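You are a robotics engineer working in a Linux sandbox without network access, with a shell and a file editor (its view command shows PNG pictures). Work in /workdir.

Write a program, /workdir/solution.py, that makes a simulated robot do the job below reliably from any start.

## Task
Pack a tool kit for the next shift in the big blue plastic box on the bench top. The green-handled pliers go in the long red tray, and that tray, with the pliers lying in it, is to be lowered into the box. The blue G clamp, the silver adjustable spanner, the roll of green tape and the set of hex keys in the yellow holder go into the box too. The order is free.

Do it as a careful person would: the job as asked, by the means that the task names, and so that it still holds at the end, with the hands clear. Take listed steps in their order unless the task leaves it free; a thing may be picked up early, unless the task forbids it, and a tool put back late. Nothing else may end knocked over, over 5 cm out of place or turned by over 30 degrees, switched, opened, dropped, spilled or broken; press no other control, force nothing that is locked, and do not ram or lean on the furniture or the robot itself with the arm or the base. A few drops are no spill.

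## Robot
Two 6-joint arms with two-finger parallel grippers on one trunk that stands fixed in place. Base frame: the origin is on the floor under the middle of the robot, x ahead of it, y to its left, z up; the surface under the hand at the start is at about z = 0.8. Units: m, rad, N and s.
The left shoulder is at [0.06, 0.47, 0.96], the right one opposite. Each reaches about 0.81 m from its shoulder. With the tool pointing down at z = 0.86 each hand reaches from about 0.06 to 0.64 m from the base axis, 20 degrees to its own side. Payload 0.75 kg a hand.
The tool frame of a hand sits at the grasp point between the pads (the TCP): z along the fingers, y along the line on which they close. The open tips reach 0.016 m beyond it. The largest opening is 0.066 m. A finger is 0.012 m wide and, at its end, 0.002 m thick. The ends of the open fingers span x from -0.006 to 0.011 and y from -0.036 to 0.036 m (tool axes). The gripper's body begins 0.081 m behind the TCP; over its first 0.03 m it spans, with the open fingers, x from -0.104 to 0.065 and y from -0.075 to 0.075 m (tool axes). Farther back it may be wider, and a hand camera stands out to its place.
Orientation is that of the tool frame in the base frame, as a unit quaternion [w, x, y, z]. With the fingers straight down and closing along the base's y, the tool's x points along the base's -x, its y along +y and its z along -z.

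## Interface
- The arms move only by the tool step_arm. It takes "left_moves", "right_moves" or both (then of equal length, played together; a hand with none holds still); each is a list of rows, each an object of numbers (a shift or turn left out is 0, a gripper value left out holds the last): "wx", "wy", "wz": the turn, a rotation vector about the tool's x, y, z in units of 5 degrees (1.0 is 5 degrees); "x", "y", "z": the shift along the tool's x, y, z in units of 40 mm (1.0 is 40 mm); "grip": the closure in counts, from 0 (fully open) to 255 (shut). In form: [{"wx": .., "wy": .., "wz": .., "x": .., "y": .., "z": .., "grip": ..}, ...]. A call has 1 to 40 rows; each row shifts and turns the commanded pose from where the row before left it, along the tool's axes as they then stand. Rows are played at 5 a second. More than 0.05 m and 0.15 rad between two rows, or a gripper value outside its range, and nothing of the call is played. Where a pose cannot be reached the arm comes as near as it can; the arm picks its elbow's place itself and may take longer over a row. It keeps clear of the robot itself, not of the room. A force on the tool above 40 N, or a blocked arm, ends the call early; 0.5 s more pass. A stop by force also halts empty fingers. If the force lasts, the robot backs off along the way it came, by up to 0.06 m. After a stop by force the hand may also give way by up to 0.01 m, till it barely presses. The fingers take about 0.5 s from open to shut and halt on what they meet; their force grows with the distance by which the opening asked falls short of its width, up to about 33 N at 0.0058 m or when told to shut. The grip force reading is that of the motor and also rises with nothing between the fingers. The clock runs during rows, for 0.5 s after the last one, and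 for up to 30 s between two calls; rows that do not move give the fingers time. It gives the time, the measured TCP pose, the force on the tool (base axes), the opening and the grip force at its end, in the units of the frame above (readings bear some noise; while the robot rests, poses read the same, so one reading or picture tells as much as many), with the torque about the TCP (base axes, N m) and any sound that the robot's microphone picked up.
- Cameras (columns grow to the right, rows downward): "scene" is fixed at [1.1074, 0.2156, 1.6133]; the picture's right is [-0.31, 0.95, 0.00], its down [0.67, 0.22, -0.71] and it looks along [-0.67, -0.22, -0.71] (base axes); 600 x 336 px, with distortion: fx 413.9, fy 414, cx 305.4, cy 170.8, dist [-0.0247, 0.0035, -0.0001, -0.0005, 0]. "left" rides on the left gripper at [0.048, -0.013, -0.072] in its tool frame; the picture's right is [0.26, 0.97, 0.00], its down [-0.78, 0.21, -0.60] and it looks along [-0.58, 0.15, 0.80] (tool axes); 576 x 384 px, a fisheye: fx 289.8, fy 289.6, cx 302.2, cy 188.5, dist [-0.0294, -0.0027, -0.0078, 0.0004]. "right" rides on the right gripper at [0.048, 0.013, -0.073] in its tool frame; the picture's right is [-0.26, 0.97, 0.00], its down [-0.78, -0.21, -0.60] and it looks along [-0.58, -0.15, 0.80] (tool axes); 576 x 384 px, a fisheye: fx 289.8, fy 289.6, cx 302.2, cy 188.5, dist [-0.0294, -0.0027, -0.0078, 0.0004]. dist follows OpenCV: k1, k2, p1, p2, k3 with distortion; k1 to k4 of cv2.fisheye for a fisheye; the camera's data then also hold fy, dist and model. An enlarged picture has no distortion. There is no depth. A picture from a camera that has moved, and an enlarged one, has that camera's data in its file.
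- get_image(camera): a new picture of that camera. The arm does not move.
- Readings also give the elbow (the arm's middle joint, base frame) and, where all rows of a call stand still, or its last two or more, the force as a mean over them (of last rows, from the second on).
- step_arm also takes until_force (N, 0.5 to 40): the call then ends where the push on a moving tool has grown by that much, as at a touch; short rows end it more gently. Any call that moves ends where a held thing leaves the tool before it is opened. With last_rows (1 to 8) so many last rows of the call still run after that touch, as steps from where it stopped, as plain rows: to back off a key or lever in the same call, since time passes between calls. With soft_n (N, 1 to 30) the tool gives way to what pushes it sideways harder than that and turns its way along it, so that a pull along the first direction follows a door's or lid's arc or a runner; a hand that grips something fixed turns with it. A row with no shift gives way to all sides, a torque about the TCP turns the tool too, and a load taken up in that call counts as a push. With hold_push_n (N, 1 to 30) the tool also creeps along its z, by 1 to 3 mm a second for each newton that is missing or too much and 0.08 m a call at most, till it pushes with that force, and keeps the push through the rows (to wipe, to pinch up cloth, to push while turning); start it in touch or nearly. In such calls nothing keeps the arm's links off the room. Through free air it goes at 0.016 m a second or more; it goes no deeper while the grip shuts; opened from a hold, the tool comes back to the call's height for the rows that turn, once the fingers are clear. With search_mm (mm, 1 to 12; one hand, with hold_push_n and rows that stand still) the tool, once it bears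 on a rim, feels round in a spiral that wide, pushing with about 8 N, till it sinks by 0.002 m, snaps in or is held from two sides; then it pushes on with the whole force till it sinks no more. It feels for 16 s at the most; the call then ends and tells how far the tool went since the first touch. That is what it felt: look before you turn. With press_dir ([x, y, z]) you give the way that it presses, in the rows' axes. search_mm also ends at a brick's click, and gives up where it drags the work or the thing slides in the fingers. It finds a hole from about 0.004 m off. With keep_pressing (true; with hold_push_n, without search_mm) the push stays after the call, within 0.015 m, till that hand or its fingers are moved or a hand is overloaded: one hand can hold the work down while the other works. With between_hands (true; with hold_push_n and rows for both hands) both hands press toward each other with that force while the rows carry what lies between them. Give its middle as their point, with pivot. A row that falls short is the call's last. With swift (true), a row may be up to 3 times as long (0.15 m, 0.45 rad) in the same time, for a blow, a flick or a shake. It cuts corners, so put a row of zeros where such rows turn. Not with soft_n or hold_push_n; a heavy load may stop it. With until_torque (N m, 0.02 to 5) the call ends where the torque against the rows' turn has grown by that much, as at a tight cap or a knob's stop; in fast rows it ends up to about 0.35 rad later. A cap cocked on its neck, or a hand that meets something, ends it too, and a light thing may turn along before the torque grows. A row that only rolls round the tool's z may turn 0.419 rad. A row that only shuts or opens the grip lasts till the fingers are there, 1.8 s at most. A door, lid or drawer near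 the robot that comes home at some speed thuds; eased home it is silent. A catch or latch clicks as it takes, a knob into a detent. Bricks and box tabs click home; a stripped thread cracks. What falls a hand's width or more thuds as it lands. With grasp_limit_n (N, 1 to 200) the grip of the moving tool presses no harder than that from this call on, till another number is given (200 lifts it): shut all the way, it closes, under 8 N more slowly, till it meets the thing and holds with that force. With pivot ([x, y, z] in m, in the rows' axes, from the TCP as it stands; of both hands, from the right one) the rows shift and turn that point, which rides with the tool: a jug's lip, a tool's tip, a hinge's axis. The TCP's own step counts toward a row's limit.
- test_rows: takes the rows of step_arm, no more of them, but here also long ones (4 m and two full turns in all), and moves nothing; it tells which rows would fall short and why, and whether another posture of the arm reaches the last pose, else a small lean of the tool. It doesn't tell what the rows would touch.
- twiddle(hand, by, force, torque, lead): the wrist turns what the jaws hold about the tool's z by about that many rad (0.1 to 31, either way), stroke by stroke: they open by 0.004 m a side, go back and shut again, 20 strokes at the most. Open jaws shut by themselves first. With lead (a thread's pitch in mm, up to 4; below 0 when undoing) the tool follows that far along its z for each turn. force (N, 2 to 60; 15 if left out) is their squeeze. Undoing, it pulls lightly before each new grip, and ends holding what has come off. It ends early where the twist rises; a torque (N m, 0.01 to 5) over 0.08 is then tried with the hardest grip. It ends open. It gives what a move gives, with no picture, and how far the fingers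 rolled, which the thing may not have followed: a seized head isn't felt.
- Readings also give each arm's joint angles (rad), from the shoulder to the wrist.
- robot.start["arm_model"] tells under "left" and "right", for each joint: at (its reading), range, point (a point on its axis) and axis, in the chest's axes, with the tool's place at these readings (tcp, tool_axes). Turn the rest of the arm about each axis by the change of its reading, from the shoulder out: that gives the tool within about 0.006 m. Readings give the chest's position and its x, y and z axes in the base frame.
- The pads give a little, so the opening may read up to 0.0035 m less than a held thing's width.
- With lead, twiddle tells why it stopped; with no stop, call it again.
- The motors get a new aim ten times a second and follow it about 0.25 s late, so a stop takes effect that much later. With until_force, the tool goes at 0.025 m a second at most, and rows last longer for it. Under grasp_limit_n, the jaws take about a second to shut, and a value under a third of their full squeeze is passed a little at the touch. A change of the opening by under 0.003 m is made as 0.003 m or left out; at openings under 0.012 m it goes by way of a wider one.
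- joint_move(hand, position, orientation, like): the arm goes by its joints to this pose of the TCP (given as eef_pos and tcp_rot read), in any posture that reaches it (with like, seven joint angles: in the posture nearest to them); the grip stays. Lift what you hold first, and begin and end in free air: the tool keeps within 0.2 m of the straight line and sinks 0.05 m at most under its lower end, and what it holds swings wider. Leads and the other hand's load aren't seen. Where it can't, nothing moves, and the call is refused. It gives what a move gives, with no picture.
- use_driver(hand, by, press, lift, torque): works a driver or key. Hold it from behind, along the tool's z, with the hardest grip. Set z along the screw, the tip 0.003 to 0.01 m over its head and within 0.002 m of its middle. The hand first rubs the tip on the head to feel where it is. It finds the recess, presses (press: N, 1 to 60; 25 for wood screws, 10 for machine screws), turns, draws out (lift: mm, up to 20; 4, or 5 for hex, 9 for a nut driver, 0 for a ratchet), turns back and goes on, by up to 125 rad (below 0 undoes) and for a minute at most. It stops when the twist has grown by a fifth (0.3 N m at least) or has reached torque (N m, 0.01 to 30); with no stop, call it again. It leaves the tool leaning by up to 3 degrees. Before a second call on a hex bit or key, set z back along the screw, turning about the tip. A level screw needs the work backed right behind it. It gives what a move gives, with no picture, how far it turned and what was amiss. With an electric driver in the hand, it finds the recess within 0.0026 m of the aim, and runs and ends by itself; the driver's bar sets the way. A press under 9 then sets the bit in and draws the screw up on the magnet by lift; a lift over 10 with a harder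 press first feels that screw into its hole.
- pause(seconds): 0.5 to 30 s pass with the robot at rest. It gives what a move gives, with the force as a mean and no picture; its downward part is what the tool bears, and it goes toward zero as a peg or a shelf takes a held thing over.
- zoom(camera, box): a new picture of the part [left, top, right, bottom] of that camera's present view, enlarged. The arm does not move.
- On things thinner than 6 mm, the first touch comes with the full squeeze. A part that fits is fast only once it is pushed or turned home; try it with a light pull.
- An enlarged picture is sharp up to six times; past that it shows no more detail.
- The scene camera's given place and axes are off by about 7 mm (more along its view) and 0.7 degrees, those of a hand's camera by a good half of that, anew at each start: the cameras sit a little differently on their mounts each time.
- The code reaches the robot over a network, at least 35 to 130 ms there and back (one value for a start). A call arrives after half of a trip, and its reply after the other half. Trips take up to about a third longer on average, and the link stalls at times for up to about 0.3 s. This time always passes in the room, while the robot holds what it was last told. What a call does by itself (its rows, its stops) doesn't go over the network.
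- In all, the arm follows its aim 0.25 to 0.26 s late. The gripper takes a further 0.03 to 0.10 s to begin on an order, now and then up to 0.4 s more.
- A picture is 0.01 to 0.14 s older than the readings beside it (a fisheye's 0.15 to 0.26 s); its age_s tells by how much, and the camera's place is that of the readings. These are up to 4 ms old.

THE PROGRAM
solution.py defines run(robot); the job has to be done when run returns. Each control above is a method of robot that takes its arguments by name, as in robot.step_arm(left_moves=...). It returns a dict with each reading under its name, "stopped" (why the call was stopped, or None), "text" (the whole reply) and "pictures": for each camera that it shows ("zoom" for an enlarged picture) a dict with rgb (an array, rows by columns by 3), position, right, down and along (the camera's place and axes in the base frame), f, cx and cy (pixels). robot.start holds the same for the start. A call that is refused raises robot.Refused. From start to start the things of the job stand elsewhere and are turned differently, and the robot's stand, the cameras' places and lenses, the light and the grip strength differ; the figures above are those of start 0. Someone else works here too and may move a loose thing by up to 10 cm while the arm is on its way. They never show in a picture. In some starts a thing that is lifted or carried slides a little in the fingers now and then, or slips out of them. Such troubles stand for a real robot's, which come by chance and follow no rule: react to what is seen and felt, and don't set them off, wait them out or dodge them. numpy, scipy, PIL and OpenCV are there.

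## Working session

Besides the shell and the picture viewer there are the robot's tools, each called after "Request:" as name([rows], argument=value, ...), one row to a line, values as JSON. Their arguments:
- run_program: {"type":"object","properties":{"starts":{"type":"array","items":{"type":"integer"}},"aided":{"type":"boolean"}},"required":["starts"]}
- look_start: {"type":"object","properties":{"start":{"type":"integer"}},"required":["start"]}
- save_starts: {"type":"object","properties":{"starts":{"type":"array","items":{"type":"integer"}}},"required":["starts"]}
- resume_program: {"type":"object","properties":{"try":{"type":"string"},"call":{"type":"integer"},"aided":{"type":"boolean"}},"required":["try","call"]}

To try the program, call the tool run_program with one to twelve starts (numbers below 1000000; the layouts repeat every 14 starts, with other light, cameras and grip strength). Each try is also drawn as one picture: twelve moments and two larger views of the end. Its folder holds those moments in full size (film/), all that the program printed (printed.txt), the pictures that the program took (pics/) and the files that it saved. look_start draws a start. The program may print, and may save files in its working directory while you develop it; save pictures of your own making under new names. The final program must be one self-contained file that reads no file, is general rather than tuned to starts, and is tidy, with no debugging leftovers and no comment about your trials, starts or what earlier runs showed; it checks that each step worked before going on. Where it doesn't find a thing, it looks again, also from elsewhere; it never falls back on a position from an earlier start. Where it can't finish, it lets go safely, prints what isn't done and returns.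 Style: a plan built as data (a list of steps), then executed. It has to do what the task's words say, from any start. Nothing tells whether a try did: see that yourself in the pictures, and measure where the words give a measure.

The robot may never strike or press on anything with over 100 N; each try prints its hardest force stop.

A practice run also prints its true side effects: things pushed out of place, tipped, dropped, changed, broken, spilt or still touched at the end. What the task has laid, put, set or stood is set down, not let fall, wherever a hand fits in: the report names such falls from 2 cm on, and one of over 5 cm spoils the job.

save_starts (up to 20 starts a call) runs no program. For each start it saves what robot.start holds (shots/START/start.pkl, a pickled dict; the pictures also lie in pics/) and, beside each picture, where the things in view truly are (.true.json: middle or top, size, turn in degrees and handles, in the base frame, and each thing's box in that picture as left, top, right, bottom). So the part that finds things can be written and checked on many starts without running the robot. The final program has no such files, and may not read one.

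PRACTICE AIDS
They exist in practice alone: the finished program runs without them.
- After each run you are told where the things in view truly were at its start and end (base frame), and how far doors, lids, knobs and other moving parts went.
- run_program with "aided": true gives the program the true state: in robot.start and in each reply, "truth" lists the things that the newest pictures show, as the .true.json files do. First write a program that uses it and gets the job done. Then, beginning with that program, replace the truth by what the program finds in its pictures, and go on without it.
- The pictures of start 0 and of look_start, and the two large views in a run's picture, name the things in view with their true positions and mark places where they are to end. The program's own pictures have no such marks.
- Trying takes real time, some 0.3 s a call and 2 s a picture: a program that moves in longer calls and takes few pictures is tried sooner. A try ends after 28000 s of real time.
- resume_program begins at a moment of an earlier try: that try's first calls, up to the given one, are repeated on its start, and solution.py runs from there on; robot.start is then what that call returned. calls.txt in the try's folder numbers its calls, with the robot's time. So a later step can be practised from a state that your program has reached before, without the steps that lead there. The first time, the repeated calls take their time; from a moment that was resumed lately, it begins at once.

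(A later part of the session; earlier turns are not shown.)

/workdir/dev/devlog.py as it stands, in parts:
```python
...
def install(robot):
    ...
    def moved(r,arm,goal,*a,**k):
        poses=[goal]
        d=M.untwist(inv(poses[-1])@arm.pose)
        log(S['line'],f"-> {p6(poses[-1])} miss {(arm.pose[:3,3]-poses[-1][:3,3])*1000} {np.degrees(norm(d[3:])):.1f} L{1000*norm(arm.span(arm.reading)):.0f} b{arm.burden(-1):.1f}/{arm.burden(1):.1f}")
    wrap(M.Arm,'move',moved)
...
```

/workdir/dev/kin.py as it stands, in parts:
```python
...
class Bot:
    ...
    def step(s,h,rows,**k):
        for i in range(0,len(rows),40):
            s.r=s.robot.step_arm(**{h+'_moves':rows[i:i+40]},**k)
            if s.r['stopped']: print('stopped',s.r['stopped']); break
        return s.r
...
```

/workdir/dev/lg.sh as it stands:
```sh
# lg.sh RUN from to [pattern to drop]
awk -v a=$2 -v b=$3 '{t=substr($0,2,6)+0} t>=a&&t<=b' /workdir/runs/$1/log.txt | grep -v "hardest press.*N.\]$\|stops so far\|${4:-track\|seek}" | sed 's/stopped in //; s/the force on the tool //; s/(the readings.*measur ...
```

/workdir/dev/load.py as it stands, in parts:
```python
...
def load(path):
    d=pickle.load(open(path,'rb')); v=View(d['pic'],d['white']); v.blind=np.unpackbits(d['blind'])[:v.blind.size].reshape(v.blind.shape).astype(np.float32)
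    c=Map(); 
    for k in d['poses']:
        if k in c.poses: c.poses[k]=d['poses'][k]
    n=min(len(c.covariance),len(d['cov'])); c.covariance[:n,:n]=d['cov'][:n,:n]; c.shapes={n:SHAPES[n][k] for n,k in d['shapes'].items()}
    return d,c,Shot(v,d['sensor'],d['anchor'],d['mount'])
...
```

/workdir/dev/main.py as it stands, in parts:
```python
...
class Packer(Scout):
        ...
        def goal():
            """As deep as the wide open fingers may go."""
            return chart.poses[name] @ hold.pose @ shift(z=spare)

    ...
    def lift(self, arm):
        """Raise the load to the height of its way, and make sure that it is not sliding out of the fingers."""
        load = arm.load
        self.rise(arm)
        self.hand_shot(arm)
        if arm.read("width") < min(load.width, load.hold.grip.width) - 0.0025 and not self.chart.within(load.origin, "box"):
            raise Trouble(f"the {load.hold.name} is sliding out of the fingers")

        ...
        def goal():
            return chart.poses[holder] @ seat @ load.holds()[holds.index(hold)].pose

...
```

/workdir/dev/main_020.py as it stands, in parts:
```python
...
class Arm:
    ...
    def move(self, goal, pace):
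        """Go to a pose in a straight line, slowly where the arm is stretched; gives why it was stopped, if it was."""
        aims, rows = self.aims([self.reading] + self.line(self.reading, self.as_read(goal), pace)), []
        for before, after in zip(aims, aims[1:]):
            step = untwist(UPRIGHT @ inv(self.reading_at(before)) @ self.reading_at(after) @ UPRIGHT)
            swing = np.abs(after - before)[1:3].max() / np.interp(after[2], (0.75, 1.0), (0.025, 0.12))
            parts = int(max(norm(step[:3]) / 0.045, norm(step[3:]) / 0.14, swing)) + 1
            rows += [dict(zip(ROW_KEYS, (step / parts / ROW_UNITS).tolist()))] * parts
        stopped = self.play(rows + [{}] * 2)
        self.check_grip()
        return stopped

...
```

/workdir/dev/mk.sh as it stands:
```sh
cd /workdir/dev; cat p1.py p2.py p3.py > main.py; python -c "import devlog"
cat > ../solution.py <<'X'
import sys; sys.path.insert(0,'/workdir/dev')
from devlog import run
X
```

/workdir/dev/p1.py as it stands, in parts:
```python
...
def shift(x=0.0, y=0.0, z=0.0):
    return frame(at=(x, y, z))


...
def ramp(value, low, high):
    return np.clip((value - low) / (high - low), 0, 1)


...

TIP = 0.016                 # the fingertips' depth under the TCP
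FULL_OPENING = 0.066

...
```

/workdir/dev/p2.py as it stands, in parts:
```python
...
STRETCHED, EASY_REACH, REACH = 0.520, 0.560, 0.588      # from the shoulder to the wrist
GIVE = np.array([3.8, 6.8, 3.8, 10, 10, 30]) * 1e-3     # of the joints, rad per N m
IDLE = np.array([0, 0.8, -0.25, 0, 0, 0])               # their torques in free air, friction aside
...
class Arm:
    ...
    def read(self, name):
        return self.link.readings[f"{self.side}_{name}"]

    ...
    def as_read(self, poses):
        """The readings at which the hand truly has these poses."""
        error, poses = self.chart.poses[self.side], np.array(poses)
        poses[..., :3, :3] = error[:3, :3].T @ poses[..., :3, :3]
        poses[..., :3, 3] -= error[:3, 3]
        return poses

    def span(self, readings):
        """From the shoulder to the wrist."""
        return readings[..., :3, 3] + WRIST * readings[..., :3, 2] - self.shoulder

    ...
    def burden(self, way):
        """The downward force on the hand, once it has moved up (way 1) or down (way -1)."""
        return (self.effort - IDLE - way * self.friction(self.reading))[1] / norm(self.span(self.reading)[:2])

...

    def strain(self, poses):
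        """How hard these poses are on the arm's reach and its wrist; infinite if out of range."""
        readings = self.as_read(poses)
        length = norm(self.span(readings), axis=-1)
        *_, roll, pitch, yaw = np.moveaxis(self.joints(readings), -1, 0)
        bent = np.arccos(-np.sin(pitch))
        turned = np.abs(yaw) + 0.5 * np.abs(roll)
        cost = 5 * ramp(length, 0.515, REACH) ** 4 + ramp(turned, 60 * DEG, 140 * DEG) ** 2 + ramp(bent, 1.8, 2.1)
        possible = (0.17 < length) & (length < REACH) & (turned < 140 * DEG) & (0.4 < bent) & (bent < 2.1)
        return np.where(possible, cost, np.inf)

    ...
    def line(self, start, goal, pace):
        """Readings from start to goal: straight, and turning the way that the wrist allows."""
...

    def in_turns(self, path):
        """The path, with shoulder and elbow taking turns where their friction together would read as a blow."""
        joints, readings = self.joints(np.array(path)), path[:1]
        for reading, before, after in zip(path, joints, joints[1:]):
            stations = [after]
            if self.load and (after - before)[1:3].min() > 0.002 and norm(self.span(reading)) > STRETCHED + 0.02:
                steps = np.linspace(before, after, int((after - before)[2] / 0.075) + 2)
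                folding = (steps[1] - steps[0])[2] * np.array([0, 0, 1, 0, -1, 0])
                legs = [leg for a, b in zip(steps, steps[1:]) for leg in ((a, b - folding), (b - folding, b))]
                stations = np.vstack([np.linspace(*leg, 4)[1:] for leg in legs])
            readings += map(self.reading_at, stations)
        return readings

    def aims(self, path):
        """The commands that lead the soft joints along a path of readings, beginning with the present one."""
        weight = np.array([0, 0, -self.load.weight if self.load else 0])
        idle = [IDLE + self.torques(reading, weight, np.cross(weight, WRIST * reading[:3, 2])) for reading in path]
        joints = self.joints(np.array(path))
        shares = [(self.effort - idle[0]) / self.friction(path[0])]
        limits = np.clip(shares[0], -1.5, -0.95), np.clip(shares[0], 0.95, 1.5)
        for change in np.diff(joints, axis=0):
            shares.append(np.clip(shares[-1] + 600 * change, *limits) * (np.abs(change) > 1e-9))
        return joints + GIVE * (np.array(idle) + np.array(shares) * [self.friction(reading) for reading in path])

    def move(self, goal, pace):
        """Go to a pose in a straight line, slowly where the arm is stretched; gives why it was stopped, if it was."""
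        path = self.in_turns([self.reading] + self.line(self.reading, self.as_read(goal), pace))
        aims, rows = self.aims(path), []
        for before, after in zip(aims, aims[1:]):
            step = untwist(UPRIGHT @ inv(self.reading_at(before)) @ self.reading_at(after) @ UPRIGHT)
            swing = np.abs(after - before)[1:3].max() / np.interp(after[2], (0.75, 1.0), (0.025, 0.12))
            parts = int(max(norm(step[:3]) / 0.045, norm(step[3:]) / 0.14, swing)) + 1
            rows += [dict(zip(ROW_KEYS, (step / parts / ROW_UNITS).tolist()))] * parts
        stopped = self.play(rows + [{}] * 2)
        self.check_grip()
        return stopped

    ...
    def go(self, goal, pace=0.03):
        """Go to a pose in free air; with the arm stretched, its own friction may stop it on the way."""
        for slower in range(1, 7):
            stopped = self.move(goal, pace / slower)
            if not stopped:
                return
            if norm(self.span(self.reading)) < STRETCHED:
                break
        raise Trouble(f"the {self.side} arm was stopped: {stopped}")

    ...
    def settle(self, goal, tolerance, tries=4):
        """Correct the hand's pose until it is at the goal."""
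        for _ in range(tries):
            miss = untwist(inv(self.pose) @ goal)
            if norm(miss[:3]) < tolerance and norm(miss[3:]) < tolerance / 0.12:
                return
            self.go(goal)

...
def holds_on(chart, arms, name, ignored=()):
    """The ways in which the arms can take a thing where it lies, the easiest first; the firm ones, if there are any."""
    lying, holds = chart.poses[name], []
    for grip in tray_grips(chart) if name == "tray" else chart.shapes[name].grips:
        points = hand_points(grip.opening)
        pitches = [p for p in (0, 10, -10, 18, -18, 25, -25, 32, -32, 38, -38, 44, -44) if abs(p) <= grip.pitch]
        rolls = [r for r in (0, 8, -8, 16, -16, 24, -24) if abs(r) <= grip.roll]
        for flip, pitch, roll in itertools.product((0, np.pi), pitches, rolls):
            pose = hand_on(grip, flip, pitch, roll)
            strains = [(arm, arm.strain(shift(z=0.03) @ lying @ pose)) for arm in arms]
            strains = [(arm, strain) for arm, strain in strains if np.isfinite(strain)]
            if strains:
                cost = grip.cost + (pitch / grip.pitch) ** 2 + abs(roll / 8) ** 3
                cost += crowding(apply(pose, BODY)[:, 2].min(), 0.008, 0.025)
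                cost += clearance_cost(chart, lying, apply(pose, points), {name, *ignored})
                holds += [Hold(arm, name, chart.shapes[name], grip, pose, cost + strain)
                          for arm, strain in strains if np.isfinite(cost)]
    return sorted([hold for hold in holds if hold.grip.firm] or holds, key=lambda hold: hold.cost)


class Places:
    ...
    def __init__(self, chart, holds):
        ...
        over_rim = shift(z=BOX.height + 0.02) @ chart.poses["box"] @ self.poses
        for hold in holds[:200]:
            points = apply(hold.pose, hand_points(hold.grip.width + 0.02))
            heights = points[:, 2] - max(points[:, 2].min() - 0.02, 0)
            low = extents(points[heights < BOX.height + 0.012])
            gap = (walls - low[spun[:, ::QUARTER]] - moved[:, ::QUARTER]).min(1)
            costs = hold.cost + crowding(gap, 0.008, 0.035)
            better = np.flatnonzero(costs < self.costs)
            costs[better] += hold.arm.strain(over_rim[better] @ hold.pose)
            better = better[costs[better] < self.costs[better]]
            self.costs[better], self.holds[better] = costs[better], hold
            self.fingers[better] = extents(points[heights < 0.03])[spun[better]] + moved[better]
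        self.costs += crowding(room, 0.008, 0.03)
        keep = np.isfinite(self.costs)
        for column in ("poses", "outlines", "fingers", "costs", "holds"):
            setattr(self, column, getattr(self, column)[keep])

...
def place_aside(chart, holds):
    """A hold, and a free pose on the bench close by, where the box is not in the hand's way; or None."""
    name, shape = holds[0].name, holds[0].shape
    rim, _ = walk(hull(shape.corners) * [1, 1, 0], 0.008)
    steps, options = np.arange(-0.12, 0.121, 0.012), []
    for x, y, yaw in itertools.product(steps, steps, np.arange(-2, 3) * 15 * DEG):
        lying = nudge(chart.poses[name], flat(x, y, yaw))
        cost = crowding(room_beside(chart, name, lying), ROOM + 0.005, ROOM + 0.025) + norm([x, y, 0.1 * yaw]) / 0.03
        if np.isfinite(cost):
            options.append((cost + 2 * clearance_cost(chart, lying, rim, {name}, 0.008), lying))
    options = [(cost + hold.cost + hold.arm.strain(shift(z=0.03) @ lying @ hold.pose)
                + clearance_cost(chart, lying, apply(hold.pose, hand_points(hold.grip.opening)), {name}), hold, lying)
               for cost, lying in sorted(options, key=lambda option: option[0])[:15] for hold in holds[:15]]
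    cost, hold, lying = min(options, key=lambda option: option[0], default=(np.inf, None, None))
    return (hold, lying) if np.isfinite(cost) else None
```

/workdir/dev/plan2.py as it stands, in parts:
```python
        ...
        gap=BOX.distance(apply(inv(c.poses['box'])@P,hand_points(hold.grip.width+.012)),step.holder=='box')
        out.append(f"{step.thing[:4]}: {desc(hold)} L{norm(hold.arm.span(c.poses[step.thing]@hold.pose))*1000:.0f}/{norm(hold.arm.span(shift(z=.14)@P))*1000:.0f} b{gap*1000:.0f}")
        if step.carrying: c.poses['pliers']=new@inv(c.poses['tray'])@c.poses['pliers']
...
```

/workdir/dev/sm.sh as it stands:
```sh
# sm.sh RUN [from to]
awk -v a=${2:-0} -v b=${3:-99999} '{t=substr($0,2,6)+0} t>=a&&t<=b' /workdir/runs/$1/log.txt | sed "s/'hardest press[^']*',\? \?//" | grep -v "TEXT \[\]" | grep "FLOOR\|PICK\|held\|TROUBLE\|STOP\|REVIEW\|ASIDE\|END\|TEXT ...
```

```bash
cd /workdir/dev && python - <<'E'
def sub(f,a,b,n=1):
    s=open(f).read(); assert s.count(a)==n,(f,a,s.count(a)); open(f,'w').write(s.replace(a,b))
s=open('p2.py').read()
a=s.index('    def in_turns(self, path):'); b=s.index('    def aims(self, path):')
open('p2.py','w').write(s[:a]+s[b:])
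sub('p2.py',''' * (np.abs(change) > 1e-9))''',''')''')
sub('p2.py','''        path = self.in_turns([self.reading] + self.line(self.reading, self.as_read(goal), pace))
        aims, rows = self.aims(path), []
''','''        aims, rows = self.aims([self.reading] + self.line(self.reading, self.as_read(goal), pace)), []
''')
sub('p2.py','''    def strain(self, poses):
        """How hard these poses are on the arm's reach and its wrist; infinite if out of range."""
''','''    def duty(self, readings, weight):
        """What the shoulder bears with this weight in the hand, as a share of the most that it can lift."""
        wrist, hand = self.span(readings), readings[..., :3, 3] - self.shoulder
        return (14 * norm(wrist[..., :2], axis=-1) + (4 + weight) * norm(hand[..., :2], axis=-1)) / STRENGTH

    def strain(self, poses, weight=0.0):
        """How hard these poses are on the arm's reach, its strength and its wrist; infinite if out of range."""
''')
sub('p2.py','''        possible = (0.17''','''        cost += 6 * ramp(self.duty(readings, weight), 0.93, 1) ** 2
        possible = (0.17''')
sub('p2.py','''GIVE = np.array''','''STRENGTH = 12.4                                         # of the shoulder beyond its friction, N m
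GIVE = np.array''')
sub('p2.py','arm.strain(shift(z=0.03) @ lying @ pose))','arm.strain(shift(z=0.03) @ lying @ pose, WEIGHTS[name]))')
sub('p2.py','hold.arm.strain(over_rim[better] @ hold.pose)','hold.arm.strain(over_rim[better] @ hold.pose, WEIGHTS[hold.name])')
sub('p2.py','hold.arm.strain(shift(z=0.03) @ lying @ hold.pose)','hold.arm.strain(shift(z=0.03) @ lying @ hold.pose, WEIGHTS[name])')
sub('p1.py','''
TIP = 0.016 ''','''WEIGHTS = {"tray": 3.0, "pliers": 2.1, "clamp": 5.0, "spanner": 2.6, "tape": 0.5, "hex keys": 2.6}      # as carried, N

TIP = 0.016 ''')
sub('plan2.py',''' b{gap*1000:.0f}")''',''' D{100*hold.arm.duty(c.poses[step.thing]@hold.pose,WEIGHTS[step.thing]):.0f}/{100*hold.arm.duty(P,WEIGHTS[step.thing]):.0f} b{gap*1000:.0f}")''')
E
sh mk.sh; (python plan2.py 0 1 2 3 4 5 6 > /tmp/a.txt 2>&1 & python plan2.py 7 8 9 10 11 12 13 > /tmp/b.txt 2>&1; wait); cat /tmp/a.txt /tmp/b.txt | sed 's/plie:[^|]*| //; s/ASIDE tray[^|]*| //; s/ g([^)]*)//g'; python -c "
import cv2,numpy as np
cv2.imwrite('t.png',np.vstack([cv2.imread('t0.png'),cv2.imread('t7.png')]))"
```

```text
0 tray: l p-25 r-8 c2.8 L424/543 D76/90 b19 | span: r p38 r0 c1.4 L531/564 D82/94 b57 | clam: r p-25 r0 c2.3 L330/519 D66/94 b25 | hex : l p-25 r0 c0.3 L482/546 D84/90 b27 | tape: r p-32 r0 c0.5 L508/539 D79/80 b32 True 16s
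1 tray: l p0 r0 c2.2 L423/541 D71/85 b20 | span: r p-25 r0 c0.5 L344/556 D60/89 b12 | ASIDE clamp r p-25 r-0 c0.7 [ -0. -60.] -30 | clam: r p-32 r8 c4.1 L409/588 D80/110 b23 | hex : l p-25 r-16 c19.0 L572/530 D100/88 b16 | tape: r p-44 r0 c4.8 L567/584 D90/88 b52 True 9s
2 tray: l p32 r0 c2.9 L536/562 D85/95 b17 | span: r p38 r0 c1.4 L469/569 D72/94 b10 | clam: r p-10 r0 c2.6 L502/544 D91/96 b15 | hex : l p-32 r8 c2.8 L542/565 D94/93 b30 | tape: r p-32 r0 c0.5 L460/579 D72/86 b12 True 16s
3 tray: l p32 r-8 c4.6 L474/555 D75/91 b17 | span: r p32 r0 c0.8 L543/545 D84/90 b9 | clam: r p-10 r0 c0.1 L412/535 D78/94 b27 | hex : l p-38 r0 c1.6 L502/553 D90/93 b40 | tape: r p-32 r0 c1.5 L561/543 D87/80 b29 True 10s
4 tray: l p38 r-8 c6.1 L505/554 D80/94 b17 | span: r p38 r0 c1.4 L477/587 D73/98 b9 | ASIDE clamp r p-25 r-0 c0.6 [  0. -72.] -15 | clam: r p-32 r8 c2.6 L332/572 D66/107 b8 | hex : l p-32 r-8 c3.8 L545/554 D95/91 b51 | tape: r p-44 r0 c3.4 L564/570 D89/86 b12 True 9s
5 tray: l p-10 r-8 c2.7 L343/548 D60/87 b19 | span: r p-25 r0 c0.5 L250/541 D45/88 b39 | ASIDE clamp r p25 r0 c0.7 [ -0. -60.] 0 | clam: r p-32 r-8 c2.3 L300/574 D60/109 b27 | hex : l p-18 r0 c1.0 L516/556 D88/89 b31 | tape: r p-32 r0 c0.7 L540/547 D83/80 b22 True 15s
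6 tray: l p-32 r0 c5.6 L307/557 D57/94 b17 | span: r p-18 r0 c0.2 L337/565 D59/89 b21 | clam: r p-18 r8 c3.8 L356/536 D70/97 b8 | hex : l p-32 r8 c2.6 L537/556 D94/93 b31 | tape: r p-32 r0 c0.5 L499/551 D78/81 b24 True 16s
7 tray: l p-32 r0 c4.0 L252/554 D47/94 b18 | span: r p-38 r0 c1.4 L403/552 D72/94 b23 | clam: r p-18 r-8 c1.2 L286/531 D56/97 b10 | hex : l p10 r8 c2.8 L516/551 D86/83 b16 | tape: r p-32 r8 c2.9 L565/575 D88/85 b10 True 15s
8 tray: l p-25 r8 c3.6 L321/551 D56/90 b17 | span: r p-25 r0 c0.4 L392/586 D69/97 b9 | clam: r p0 r0 c0.0 L490/546 D90/94 b17 | hex : l p-32 r0 c0.5 L501/550 D88/90 b30 | tape: r p-38 r0 c2.7 L571/552 D89/83 b30 True 11s
9 tray: l p-18 r0 c2.1 L307/436 D55/68 b31 | span: r p-18 r0 c0.2 L217/550 D38/88 b34 | clam: r p0 r0 c0.0 L338/540 D62/93 b25 | hex : l p-18 r0 c0.2 L414/525 D71/83 b22 | tape: r p-25 r8 c5.3 L567/549 D88/80 b25 True 14s
10 tray: l p10 r-8 c2.9 L409/564 D67/90 b17 | span: r p-32 r0 c1.5 L269/572 D48/94 b11 | ASIDE clamp r p18 r0 c0.6 [ -0. -60.] 0 | clam: r p-32 r0 c0.9 L342/570 D70/105 b22 | hex : l p-32 r-16 c10.3 L520/556 D92/93 b41 | tape: r p-32 r0 c2.7 L562/565 D88/83 b18 True 10s
11 tray: l p-32 r-8 c3.9 L292/551 D54/94 b17 | span: r p-18 r0 c0.2 L307/552 D54/89 b30 | ASIDE clamp r p10 r0 c0.3 [  0. -60.] 0 | clam: r p-18 r0 c0.2 L296/538 D59/97 b30 | hex : l p-38 r8 c5.1 L553/560 D97/95 b22 | tape: r p-32 r0 c1.3 L558/447 D87/65 b25 True 13s
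12 tray: l p32 r0 c2.9 L529/560 D85/94 b17 | span: r p38 r0 c1.4 L489/554 D75/92 b52 | clam: r p-25 r0 c0.9 L336/519 D67/92 b24 | hex : l p0 r-8 c4.3 L571/554 D96/87 b24 | tape: r p-32 r0 c0.5 L505/540 D79/80 b24 True 18s
13 tray: l p-18 r8 c3.0 L324/540 D58/86 b19 | span: r p-18 r0 c0.2 L278/559 D49/90 b32 | clam: r p25 r-8 c1.5 L533/561 D92/104 b14 | hex : l p-38 r0 c1.7 L525/537 D94/90 b32 | tape: r p-44 r0 c6.7 L575/586 D90/87 b21 True 10s
```

View /workdir/dev/t.png

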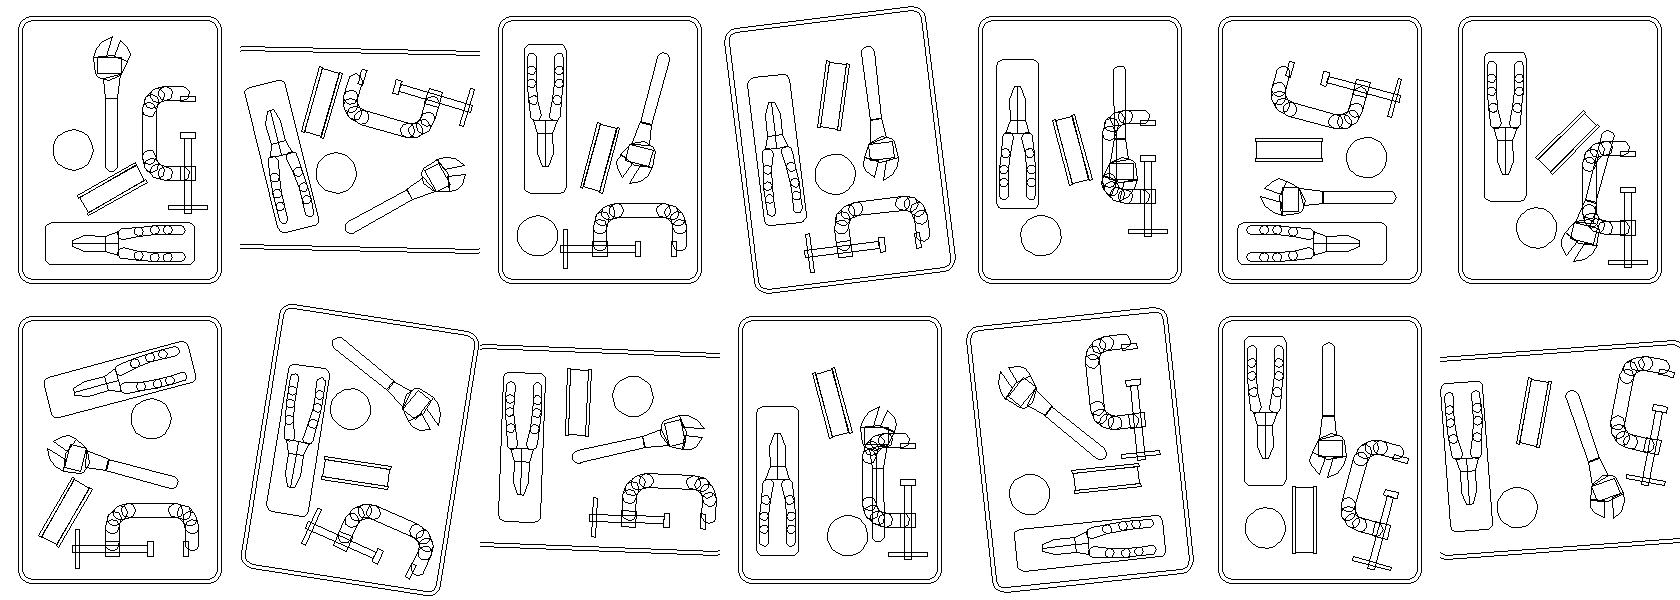

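```bash
cd /workdir/dev && python - <<'E'
def sub(f,a,b,n=1):
    s=open(f).read(); assert s.count(a)==n,(f,a,s.count(a)); open(f,'w').write(s.replace(a,b))
sub('p2.py','''        """Correct the hand's pose until it is at the goal."""
        for _ in range(tries):
''','''        """Correct the hand's pose until it is at the goal; not where the shoulder can only lower the load."""
        if self.load and self.duty(self.reading, WEIGHTS[self.load.hold.name]) > 0.97:
            return
        for _ in range(tries):
''')
sub('p2.py','''        for slower in range(1, 7):
''','''        for slower in (1, 2, 3):
''')
sub('devlog.py',''' b{arm.burden(-1):.1f}/{arm.burden(1):.1f}")''',''' b{arm.burden(-1):.1f}/{arm.burden(1):.1f}"+(f" D{100*arm.duty(arm.reading,M.WEIGHTS[arm.load.hold.name]):.0f}" if arm.load else ''))''')
E
sh mk.sh
```

```text
(no output)
```

Request:
run_program(starts=[29,32,33,38,39,27,36,31], aided=true)

```text
start 29: the program ran to its end; ended at 808 s after 546 calls; force stops 0; side effects: none; picture: runs/027_start29/film.png
truly, at the start (base frame, m): pliers middle [0.316, 0.437, 0.808], turned 178.0 degrees; pin tray middle [0.404, 0.348, 0.812], turned -8.0 degrees; parts tote middle [0.442, 0.067, 0.86], turned -1.0 degrees; g clamp middle [0.447, -0.216, 0.813], turned -6.0 degrees; adjustable spanner middle [0.461, -0.373, 0.808], turned 157.0 degrees; insulating tape middle [0.702, -0.161, 0.809], turned 83.0 degrees; hex key set middle [0.675, 0.278, 0.814], turned 3.0 degrees
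truly, at the end (base frame, m): pliers middle [0.422, 0.172, 0.816], turned 12.0 degrees; pin tray middle [0.431, 0.182, 0.816], turned -168.0 degrees; parts tote middle [0.442, 0.067, 0.86], turned -1.0 degrees; g clamp middle [0.521, -0.011, 0.817], turned 74.0 degrees; adjustable spanner middle [0.36, -0.001, 0.812], turned -61.0 degrees; insulating tape middle [0.414, 0.057, 0.813], turned 115.0 degrees; hex key set middle [0.5, 0.113, 0.818], turned 28.0 degrees
Trouble: the clamp slipped out of the fingers.
Trouble: the clamp slipped out of the fingers.
The kit is packed.

start 32: the program ran to its end; ended at 693 s after 471 calls; force stops 1, the hardest at 40 N; side effects: none; picture: runs/027_start32/film.png
truly, at the start (base frame, m): pliers middle [0.422, 0.413, 0.808], turned 179.0 degrees; pin tray middle [0.458, 0.309, 0.812], turned 4.0 degrees; parts tote middle [0.505, 0.05, 0.86], turned -90.0 degrees; g clamp middle [0.349, -0.182, 0.813], turned -7.0 degrees; adjustable spanner middle [0.39, -0.395, 0.808], turned 16.0 degrees; insulating tape middle [0.74, -0.279, 0.809], turned -41.0 degrees; hex key set middle [0.684, 0.315, 0.814], turned 28.0 degrees
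truly, at the end (base frame, m): pliers middle [0.362, 0.034, 0.816], turned 88.0 degrees; pin tray middle [0.353, 0.043, 0.816], turned -90.0 degrees; parts tote middle [0.505, 0.05, 0.86], turned -90.0 degrees; g clamp middle [0.446, 0.023, 0.817], turned 92.0 degrees; adjustable spanner middle [0.39, -0.395, 0.808], turned 16.0 degrees; insulating tape middle [0.423, -0.027, 0.826], turned -67.0 degrees; hex key set middle [0.593, 0.071, 0.818], turned -16.0 degrees
Trouble: no place in the box can be reached with the spanner.
Trouble: no place in the box can be reached with the spanner.
Trouble: no place in the box can be reached with the spanner.
Trouble: the clamp slipped out of the fingers.
Trouble: no place in the box can be reached with the spanner.
Trouble: no place in the box can be reached with the spanner.
Trouble: no place in the box can be reached with the spanner.
Trouble: no place in the box can be reached with the spanner.
Trouble: no place in the box can be reached with the spanner.
Trouble: no place in the box can be reached with the spanner.
Not done: the spanner into the box.

start 33: the program ran to its end; ended at 699 s after 493 calls; force stops 0; side effects: none; picture: runs/027_start33/film.png
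truly, at the start (base frame, m): pliers middle [0.443, 0.501, 0.808], turned -109.0 degrees; pin tray middle [0.377, 0.279, 0.812], turned -10.0 degrees; parts tote middle [0.44, 0.028, 0.86], turned -90.0 degrees; g clamp middle [0.33, -0.222, 0.813], turned 6.0 degrees; adjustable spanner middle [0.372, -0.429, 0.808], turned -20.0 degrees; insulating tape middle [0.637, -0.207, 0.809], turned -144.0 degrees; hex key set middle [0.584, 0.317, 0.814], turned -167.0 degrees
truly, at the end (base frame, m): pliers middle [0.29, 0.038, 0.816], turned -91.0 degrees; pin tray middle [0.297, 0.027, 0.816], turned -90.0 degrees; parts tote middle [0.44, 0.028, 0.86], turned -90.0 degrees; g clamp middle [0.544, 0.019, 0.817], turned 73.0 degrees; adjustable spanner middle [0.379, 0.016, 0.812], turned 91.0 degrees; insulating tape middle [0.448, -0.046, 0.813], turned 160.0 degrees; hex key set middle [0.45, 0.075, 0.818], turned 106.0 degrees
truly, parts that move: emergency stop slides from 0 (shut) to 8 (open) mm: -0 at the start, -0 to -0 on the way, -0 at the end
The kit is packed.

start 38: the program ran to its end; ended at 689 s after 506 calls; force stops 0; side effects: none; picture: runs/027_start38/film.png
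truly, at the start (base frame, m): pliers middle [0.373, 0.433, 0.808], turned 167.0 degrees; pin tray middle [0.435, 0.293, 0.812], turned -179.0 degrees; parts tote middle [0.49, 0.05, 0.86], turned -90.0 degrees; g clamp middle [0.408, -0.197, 0.813], turned 10.0 degrees; adjustable spanner middle [0.376, -0.387, 0.808], turned -32.0 degrees; insulating tape middle [0.652, -0.157, 0.809], turned 179.0 degrees; hex key set middle [0.689, 0.27, 0.814], turned -3.0 degrees
truly, at the end (base frame, m): pliers middle [0.454, 0.136, 0.816], turned 1.0 degrees; pin tray middle [0.466, 0.144, 0.816], turned -1.0 degrees; parts tote middle [0.49, 0.05, 0.86], turned -90.0 degrees; g clamp middle [0.411, -0.032, 0.822], turned 1.0 degrees; adjustable spanner middle [0.41, -0.009, 0.812], turned 0.0 degrees; insulating tape middle [0.394, 0.062, 0.813], turned -133.0 degrees; hex key set middle [0.577, 0.013, 0.818], turned -28.0 degrees
Trouble: the spanner is no longer where it was.
The kit is packed.

start 39: the program ran to its end; ended at 698 s after 489 calls; force stops 0; side effects: none; picture: runs/027_start39/film.png
truly, at the start (base frame, m): pliers middle [0.379, 0.43, 0.808], turned 58.0 degrees; pin tray middle [0.383, 0.212, 0.812], turned -169.0 degrees; parts tote middle [0.408, -0.106, 0.86], turned -84.0 degrees; g clamp middle [0.389, -0.356, 0.813], turned 4.0 degrees; adjustable spanner middle [0.42, -0.477, 0.808], turned 0.0 degrees; insulating tape middle [0.718, -0.353, 0.809], turned -175.0 degrees; hex key set middle [0.648, 0.149, 0.814], turned 104.0 degrees
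truly, at the end (base frame, m): pliers middle [0.269, -0.135, 0.816], turned 94.0 degrees; pin tray middle [0.26, -0.126, 0.816], turned 95.0 degrees; parts tote middle [0.408, -0.106, 0.86], turned -84.0 degrees; g clamp middle [0.538, -0.106, 0.817], turned 96.0 degrees; adjustable spanner middle [0.418, -0.126, 0.812], turned 81.0 degrees; insulating tape middle [0.338, -0.028, 0.813], turned -113.0 degrees; hex key set middle [0.337, -0.124, 0.818], turned 83.0 degrees
Trouble: the spanner is no longer where it was.
The kit is packed.

start 27: the program ran to its end; ended at 625 s after 451 calls; force stops 0; side effects: none; picture: runs/027_start27/film.png
truly, at the start (base frame, m): pliers middle [0.521, 0.412, 0.808], turned 128.0 degrees; pin tray middle [0.519, 0.273, 0.812], turned 1.0 degrees; parts tote middle [0.473, 0.001, 0.86], turned 4.0 degrees; g clamp middle [0.481, -0.287, 0.813], turned -173.0 degrees; adjustable spanner middle [0.398, -0.418, 0.808], turned -164.0 degrees; insulating tape middle [0.704, -0.208, 0.809], turned 44.0 degrees; hex key set middle [0.722, 0.328, 0.814], turned -6.0 degrees
truly, at the end (base frame, m): pliers middle [0.473, 0.141, 0.816], turned -175.0 degrees; pin tray middle [0.466, 0.133, 0.816], turned 3.0 degrees; parts tote middle [0.473, 0.001, 0.86], turned 3.0 degrees; g clamp middle [0.411, -0.058, 0.823], turned -85.0 degrees; adjustable spanner middle [0.428, -0.063, 0.812], turned -86.0 degrees; hex key set middle [0.485, 0.028, 0.818], turned -71.0 degrees
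The kit is packed.

start 36: the program ran to its end; ended at 580 s after 406 calls; force stops 0; side effects: none; picture: runs/027_start36/film.png
truly, at the start (base frame, m): pliers middle [0.401, 0.509, 0.808], turned 180.0 degrees; pin tray middle [0.435, 0.329, 0.812], turned -91.0 degrees; parts tote middle [0.45, -0.01, 0.86], turned -99.0 degrees; g clamp middle [0.547, -0.285, 0.813], turned 157.0 degrees; adjustable spanner middle [0.541, -0.437, 0.808], turned 177.0 degrees; insulating tape middle [0.754, -0.375, 0.809], turned -130.0 degrees; hex key set middle [0.65, 0.38, 0.814], turned -34.0 degrees
truly, at the end (base frame, m): pliers middle [0.313, 0.001, 0.816], turned 81.0 degrees; pin tray middle [0.309, 0.014, 0.816], turned -99.0 degrees; parts tote middle [0.45, -0.01, 0.86], turned -99.0 degrees; g clamp middle [0.565, -0.007, 0.817], turned -130.0 degrees; adjustable spanner middle [0.375, -0.007, 0.812], turned -99.0 degrees; insulating tape middle [0.44, -0.071, 0.813], turned -169.0 degrees; hex key set middle [0.474, 0.06, 0.818], turned 6.0 degrees
Trouble: the tape slipped out of the fingers.
The kit is packed.

start 31: the program ran to its end; ended at 587 s after 388 calls; force stops 0; side effects: none; picture: runs/027_start31/film.png
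truly, at the start (base frame, m): pliers middle [0.453, 0.511, 0.808], turned -101.0 degrees; pin tray middle [0.419, 0.267, 0.812], turned 175.0 degrees; parts tote middle [0.439, 0.011, 0.86], turned -83.0 degrees; g clamp middle [0.476, -0.253, 0.813], turned 174.0 degrees; adjustable spanner middle [0.482, -0.469, 0.808], turned -8.0 degrees; insulating tape middle [0.684, -0.221, 0.809], turned -117.0 degrees; hex key set middle [0.695, 0.325, 0.814], turned -23.0 degrees
truly, at the end (base frame, m): pliers middle [0.453, 0.107, 0.816], turned 8.0 degrees; pin tray middle [0.466, 0.116, 0.816], turned 7.0 degrees; parts tote middle [0.439, 0.011, 0.86], turned -83.0 degrees; g clamp middle [0.327, -0.021, 0.817], turned -82.0 degrees; adjustable spanner middle [0.51, -0.056, 0.812], turned 172.0 degrees; insulating tape middle [0.412, 0.034, 0.813], turned -44.0 degrees; hex key set middle [0.552, 0.0, 0.818], turned -23.0 degrees
Trouble: the clamp is no longer where it was.
The kit is packed.
```

```bash
cd /workdir/dev && sh sm.sh 027_start29 230 560 | grep -v "FLOOR\|TEXT"; echo; sh sm.sh 027_start32 200 420| grep -v "FLOOR\|TEXT"; grep "tape" ../runs/027_start27/log.txt | tail -4 | cut -c1-160
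```

```text
[ 239.7] #159 l2 F [-16 0 1] w 2.3 grip 255 gf 22.4
[ 243.1] v34 held 1.00/0.15 in hand (29.3 -30.0 -15.6 | -3.3 10.3 yaw -179.7) w -3.7 0.0 yaw -158.4)
[ 247.3] v35 held 1.00/0.15 in hand (29.2 -30.1 -15.7 | -3.4 10.2 yaw -179.8) w -3.7 0.0 yaw -158.2)
[ 260.1] v37 held 1.00/0.14 in hand (28.9 -30.0 -17.8 | -3.5 6.5 yaw -179.9) w -3.2 -4.1 yaw 14.4)
[ 273.1] v38 held 1.00/0.14 in hand (28.9 -30.0 -17.9 | -3.4 6.3 yaw -179.8) w -3.2 -3.3 yaw 14.7)
[ 278.9] v39 held 1.00/0.14 in hand (29.2 -29.9 -16.2 | -3.2 9.1 yaw -179.6) w -2.9 -0.8 yaw 14.7)
[ 300.7] PICK spanner right cost 0.63 hand (8.4 1.0 18.9 | 0.0 -25.0 yaw 180.0) 
[ 339.2] #228 r2 F [3 2 0] w 20.9 grip 255 gf 22.5
[ 342.6] v46 held 0.72/0.51 in hand (-0.7 1.1 -21.8 | -1.0 -26.1 yaw 180.0) w -1.2 -1.1 yaw 156.6)
[ 347.1] v47 held 0.79/0.51 in hand (-0.9 1.3 -21.2 | -1.0 -26.2 yaw 179.8) w -1.2 -1.2 yaw 156.8)
[ 357.3] v49 held 0.82/0.51 in hand (-0.3 0.5 -22.8 | -0.7 -25.8 yaw 179.7) w -1.3 -1.5 yaw -60.7)
[ 368.9] v50 held 0.82/0.53 in hand (-0.6 0.2 -22.4 | -0.3 -25.8 yaw 179.2) w -0.6 -0.6 yaw -61.4)
[ 374.8] v51 held 0.71/0.47 in hand (-0.4 4.0 -23.1 | -2.2 -25.6 yaw -177.0) w -1.3 -0.3 yaw -56.7)
[ 389.7] ASIDE clamp (446.4 -285.0 800.2 | -0.6 0.0 yaw -20.7)
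[ 389.7] PICK clamp right cost 0.68 hand (-36.0 3.6 18.9 | 0.0 -25.0 yaw 90.0) 
[ 425.8] #288 r2 F [5 4 0] w 21.9 grip 255 gf 21.7
[ 429.1] v57 held 0.86/0.58 in hand (-18.4 -30.1 -28.1 | -27.1 17.3 yaw -93.0) w -2.5 17.9 yaw -4.7)
[ 451.4] PICK clamp right cost 2.63 hand (10.2 39.0 18.8 | 0.0 -32.0 yaw 0.0) 
[ 484.8] #331 r2 F [ 3 1 -1] w 21.6 grip 255 gf 22.2
[ 488.1] v63 held 0.86/0.54 in hand (-37.2 -23.6 -36.7 | 34.6 36.8 yaw -12.8) w 36.4 1.9 yaw -21.8)
[ 490.4] TROUBLE the clamp slipped out of the fingers
[ 498.0] PICK clamp right cost 3.97 hand (10.2 39.0 18.8 | 0.0 -32.0 yaw 0.0) 
[ 534.4] #367 r2 F [-4 -3 2] w 21.6 grip 255 gf 21.8
[ 537.8] v68 held 0.85/0.59 in hand (-31.6 -29.0 -33.2 | 25.7 33.3 yaw -9.0) w 28.3 0.7 yaw -27.0)
[ 540.4] TROUBLE the clamp slipped out of the fingers
[ 547.9] PICK clamp right cost 4.47 hand (10.2 39.0 18.8 | 0.0 -32.0 yaw 0.0) 

[ 203.4] v33 held 1.00/0.18 in hand (14.0 -30.3 -29.2 | 3.8 18.7 yaw -0.8) w -7.5 -0.2 yaw -89.7)
[ 222.8] TROUBLE no place in the box can be reached with the spanner
[ 226.1] TROUBLE no place in the box can be reached with the spanner
[ 229.6] TROUBLE no place in the box can be reached with the spanner
[ 235.2] ASIDE clamp (353.7 -252.3 799.7 | -0.6 0.0 yaw -7.7)
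[ 235.2] PICK clamp right cost 1.16 hand (-36.0 -2.9 15.6 | -0.0 32.0 yaw -90.0) 
[ 282.5] #195 r2 F [10 8 -1] w 21.6 grip 255 gf 33.3
[ 285.8] v43 held 1.00/0.68 in hand (6.6 36.2 -15.3 | -36.0 1.6 yaw 90.2) w -5.2 1.7 yaw -6.2)
[ 316.5] PICK clamp right cost 2.49 hand (10.2 37.3 20.7 | 7.1 -32.1 yaw 2.3) 
[ 360.9] #250 r2 F [-2 -2 0] w 21.2 grip 255 gf 32.9
[ 364.2] v49 held 0.89/0.61 in hand (-17.7 -40.6 -8.2 | -9.4 30.3 yaw 1.4) w -5.7 -1.3 yaw -6.2)
[ 366.3] TROUBLE the clamp slipped out of the fingers
[ 373.5] PICK clamp right cost 3.56 hand (10.2 37.3 20.7 | 7.1 -32.1 yaw 2.3) 
[ 416.7] #292 r2 F [ 6 11 -2] w 21.2 grip 255 gf 32.2
[ 420.0] v54 held 0.89/0.63 in hand (-19.5 -40.7 -9.6 | -9.1 31.4 yaw 2.2) w -3.4 -0.7 yaw 4.8)
[ 581.1] CHOSE tape 1 (96.0 -48.0 5.0 | 0.0 0.0 yaw -30.0) L 552
[ 607.0]   v86 right track tape 0.94/0.79 ok (573.7 -42.8 805.8 | -0.1 0.0 yaw -24.3) err [ 0.7 -0.8  1.8] yaw 0.0
[ 615.5] FIND tape cpu 91
[ 621.1]   v88 right track tape 0.97/1.00 ok (573.3 -43.8 805.6 | -0.3 -0.3 yaw -24.4) err [ 0.3 -1.8  1.6] yaw 0.0
```

View /workdir/runs/027_start32/film.png

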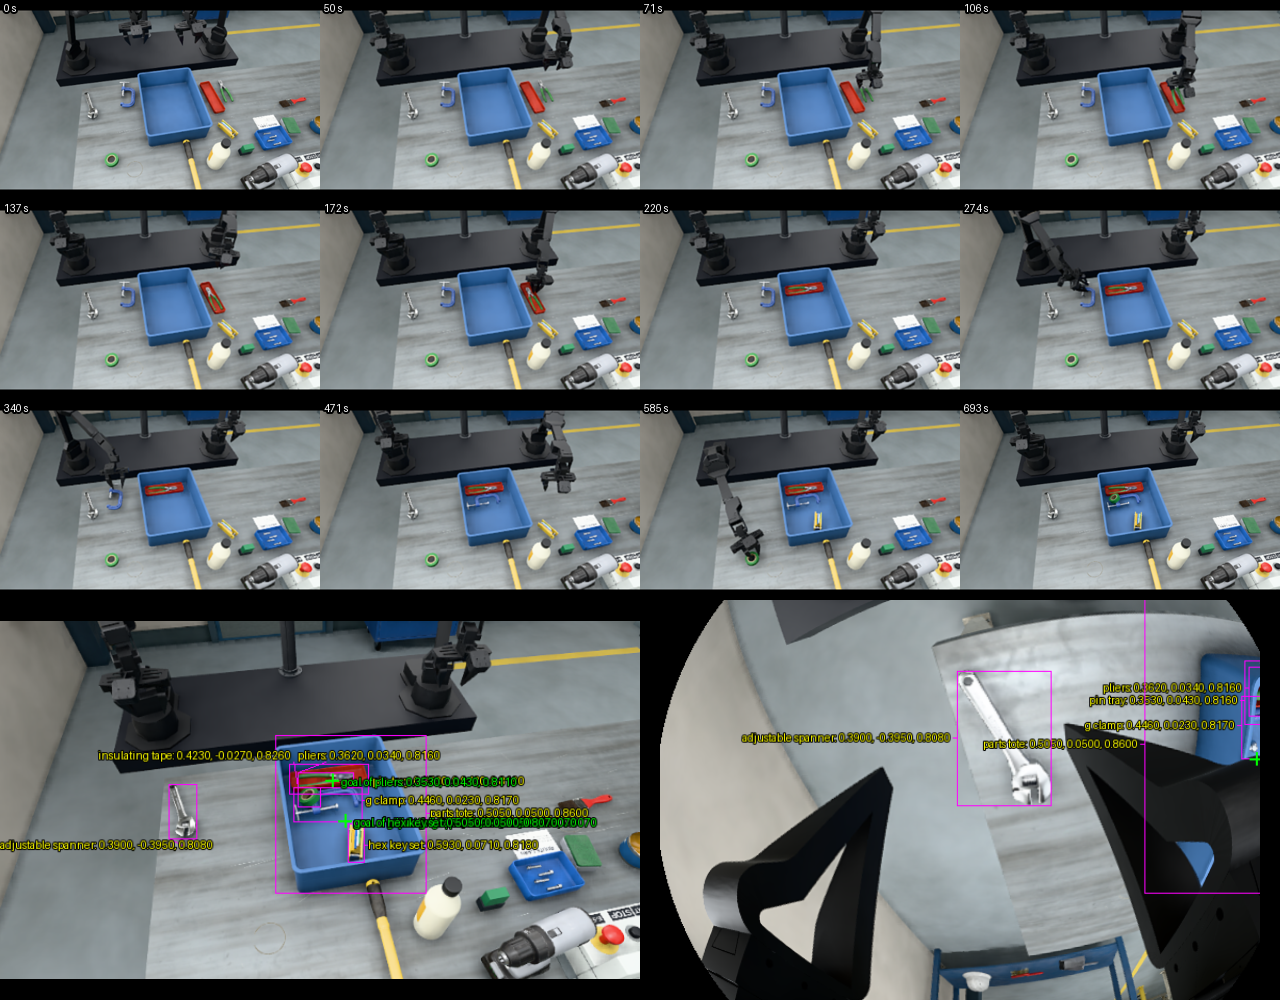

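```bash
cd /workdir/dev && sh lg.sh 027_start29 478 492; echo; sh lg.sh 027_start29 575 625 | grep -v "r[0-9] F.*D[0-9]*$" ; python w3.py 17 clamp | tail -50
```

```text
[ 478.5]    #326 r3 F [3 3 4] w 45.8 -> (474.0 -253.2 827.3 | -4.0 -31.9 yaw -20.3) miss [ 0.3 -0.9 -0.1] 0.2 L416 b0.4/-12.5
[ 479.8]    #327 r3 F [3 2 5] w 45.8 -> (474.0 -253.4 818.5 | -4.0 -32.0 yaw -20.2) miss [-0.  -0.2 -0.1] 0.2 L414 b-0.0/-12.9
[ 481.0]    #328 r2 F [2 2 6] w 33.8 grip 122 gf 0.1
[ 482.3]    #329 r3 F [-12 -11   6] w 33.1 -> (474.0 -253.4 815.0 | -4.0 -32.0 yaw -20.2) miss [1.  0.7 2.6] 0.5 L415 b-3.6/-16.5
[ 482.3]   FLOOR dz -3.2 b -3.6
[ 483.5]    #330 r3 F [ 3  2 -6] w 33.8 -> (474.0 -253.4 815.5 | -4.0 -32.0 yaw -20.2) miss [ 0.5  1.5 -0.8] 0.2 L416 b9.2/-3.7
[ 484.8]    #331 r2 F [ 3  1 -1] w 21.6 grip 255 gf 22.2
[ 487.0]    #332 r8 F [-2 -2 -8] w 18.6 -> (474.2 -252.6 854.9 | -4.1 -32.0 yaw -20.3) miss [-1.   0.3  5.8] 0.7 L418 b15.5/2.6 D80
[ 488.1]   v63 held 0.86/0.54 in hand (-37.2 -23.6 -36.7 | 34.6 36.8 yaw -12.8) world (453.0 -273.0 811.7 | 36.4 1.9 yaw -21.8)
[ 490.4]    TEXT ['row 3: the held thing left the tool; the commanded pose is now the measured one']
[ 490.4] TROUBLE the clamp slipped out of the fingers

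[ 575.8]    #396 r2 F [4 4 5] w 33.8 grip 122 gf 0.1
[ 577.1]    #397 r3 F [-10  -8   5] w 33.6 -> (476.5 -258.5 815.5 | -0.5 -31.8 yaw -31.1) miss [1.5 0.2 3.1] 0.5 L429 b-1.4/-14.1
[ 578.4]    #398 r3 F [ 2  1 13] w 32.9 -> (476.5 -258.5 812.5 | -0.5 -31.8 yaw -31.1) miss [2.3 1.2 5.6] 1.0 L429 b-9.2/-22.0
[ 578.4]   FLOOR dz -1.2 b -9.2
[ 579.6]    #399 r3 F [11 11 -6] w 33.8 -> (476.5 -258.5 817.9 | -0.5 -31.8 yaw -31.1) miss [0.8 3.2 6.6] 1.3 L428 b12.8/0.0
[ 580.9]    #400 r3 F [-6 -6  3] w 33.6 -> (476.5 -258.5 817.9 | -0.5 -31.8 yaw -31.1) miss [-0.3 -0.2 -0.7] 0.4 L429 b-0.2/-12.9
[ 582.1]    #401 r2 F [-7 -5  3] w 21.6 grip 255 gf 22.1
[ 585.5]   v73 held 0.80/0.60 in hand (-28.4 -32.8 -28.2 | 19.1 32.2 yaw -6.2) world (448.8 -282.8 812.8 | 20.0 0.1 yaw -32.1)
[ 589.5]    #405 r12 F [  1   1 -13] w 20.7 -> (474.7 -259.3 1000.7 | -1.4 -31.5 yaw -31.6) miss [-0.8  0.8  0.8] 0.3 L479 b17.3/4.5 D82
[ 590.6]   v74 held 0.79/0.60 in hand (-28.3 -32.9 -28.2 | 18.5 32.4 yaw -6.5) world (448.3 -282.1 963.9 | 19.8 0.1 yaw -32.3)
[ 590.6] LAY
[ 590.6] CHOSE clamp 0 (84.0 -84.0 5.0 | 0.0 0.0 yaw 75.0) L 548
[ 598.0]    #408 r28 F [-16 -20 -11] w 20.7 -> (483.5 7.2 1000.5 | -21.6 -30.1 yaw 80.9) miss [-0.7 -1.  -0.1] 0.4 L557 b4.3/-7.7 D105
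[ 599.6]   v76 held 0.72/0.59 in hand (-28.4 -32.0 -27.3 | 18.4 32.6 yaw -6.6) world (522.3 -14.4 976.4 | 0.0 0.3 yaw 74.4)
[ 612.4]   v77 held 0.60/0.60 in hand (-28.8 -33.7 -28.8 | 19.4 31.8 yaw -5.8) world (526.4 -11.9 856.9 | 1.5 -1.3 yaw 75.4)
[ 619.1]   v78 held 0.77/0.60 in hand (-28.8 -32.6 -27.9 | 19.3 32.2 yaw -6.7) world (523.3 -12.8 803.7 | 1.0 -0.1 yaw 73.9)
[ 621.9]    #426 r2 F [4 4 0] w 32.7 grip 129 gf 0.1
[ 624.1]    #427 r8 F [ 0  0 -8] w 32.7 -> (483.4 8.8 868.4 | -21.9 -29.9 yaw 80.3) miss [ 0.   0.2 -2.4] 0.5 L523 b12.0/-0.1
Counter()
```

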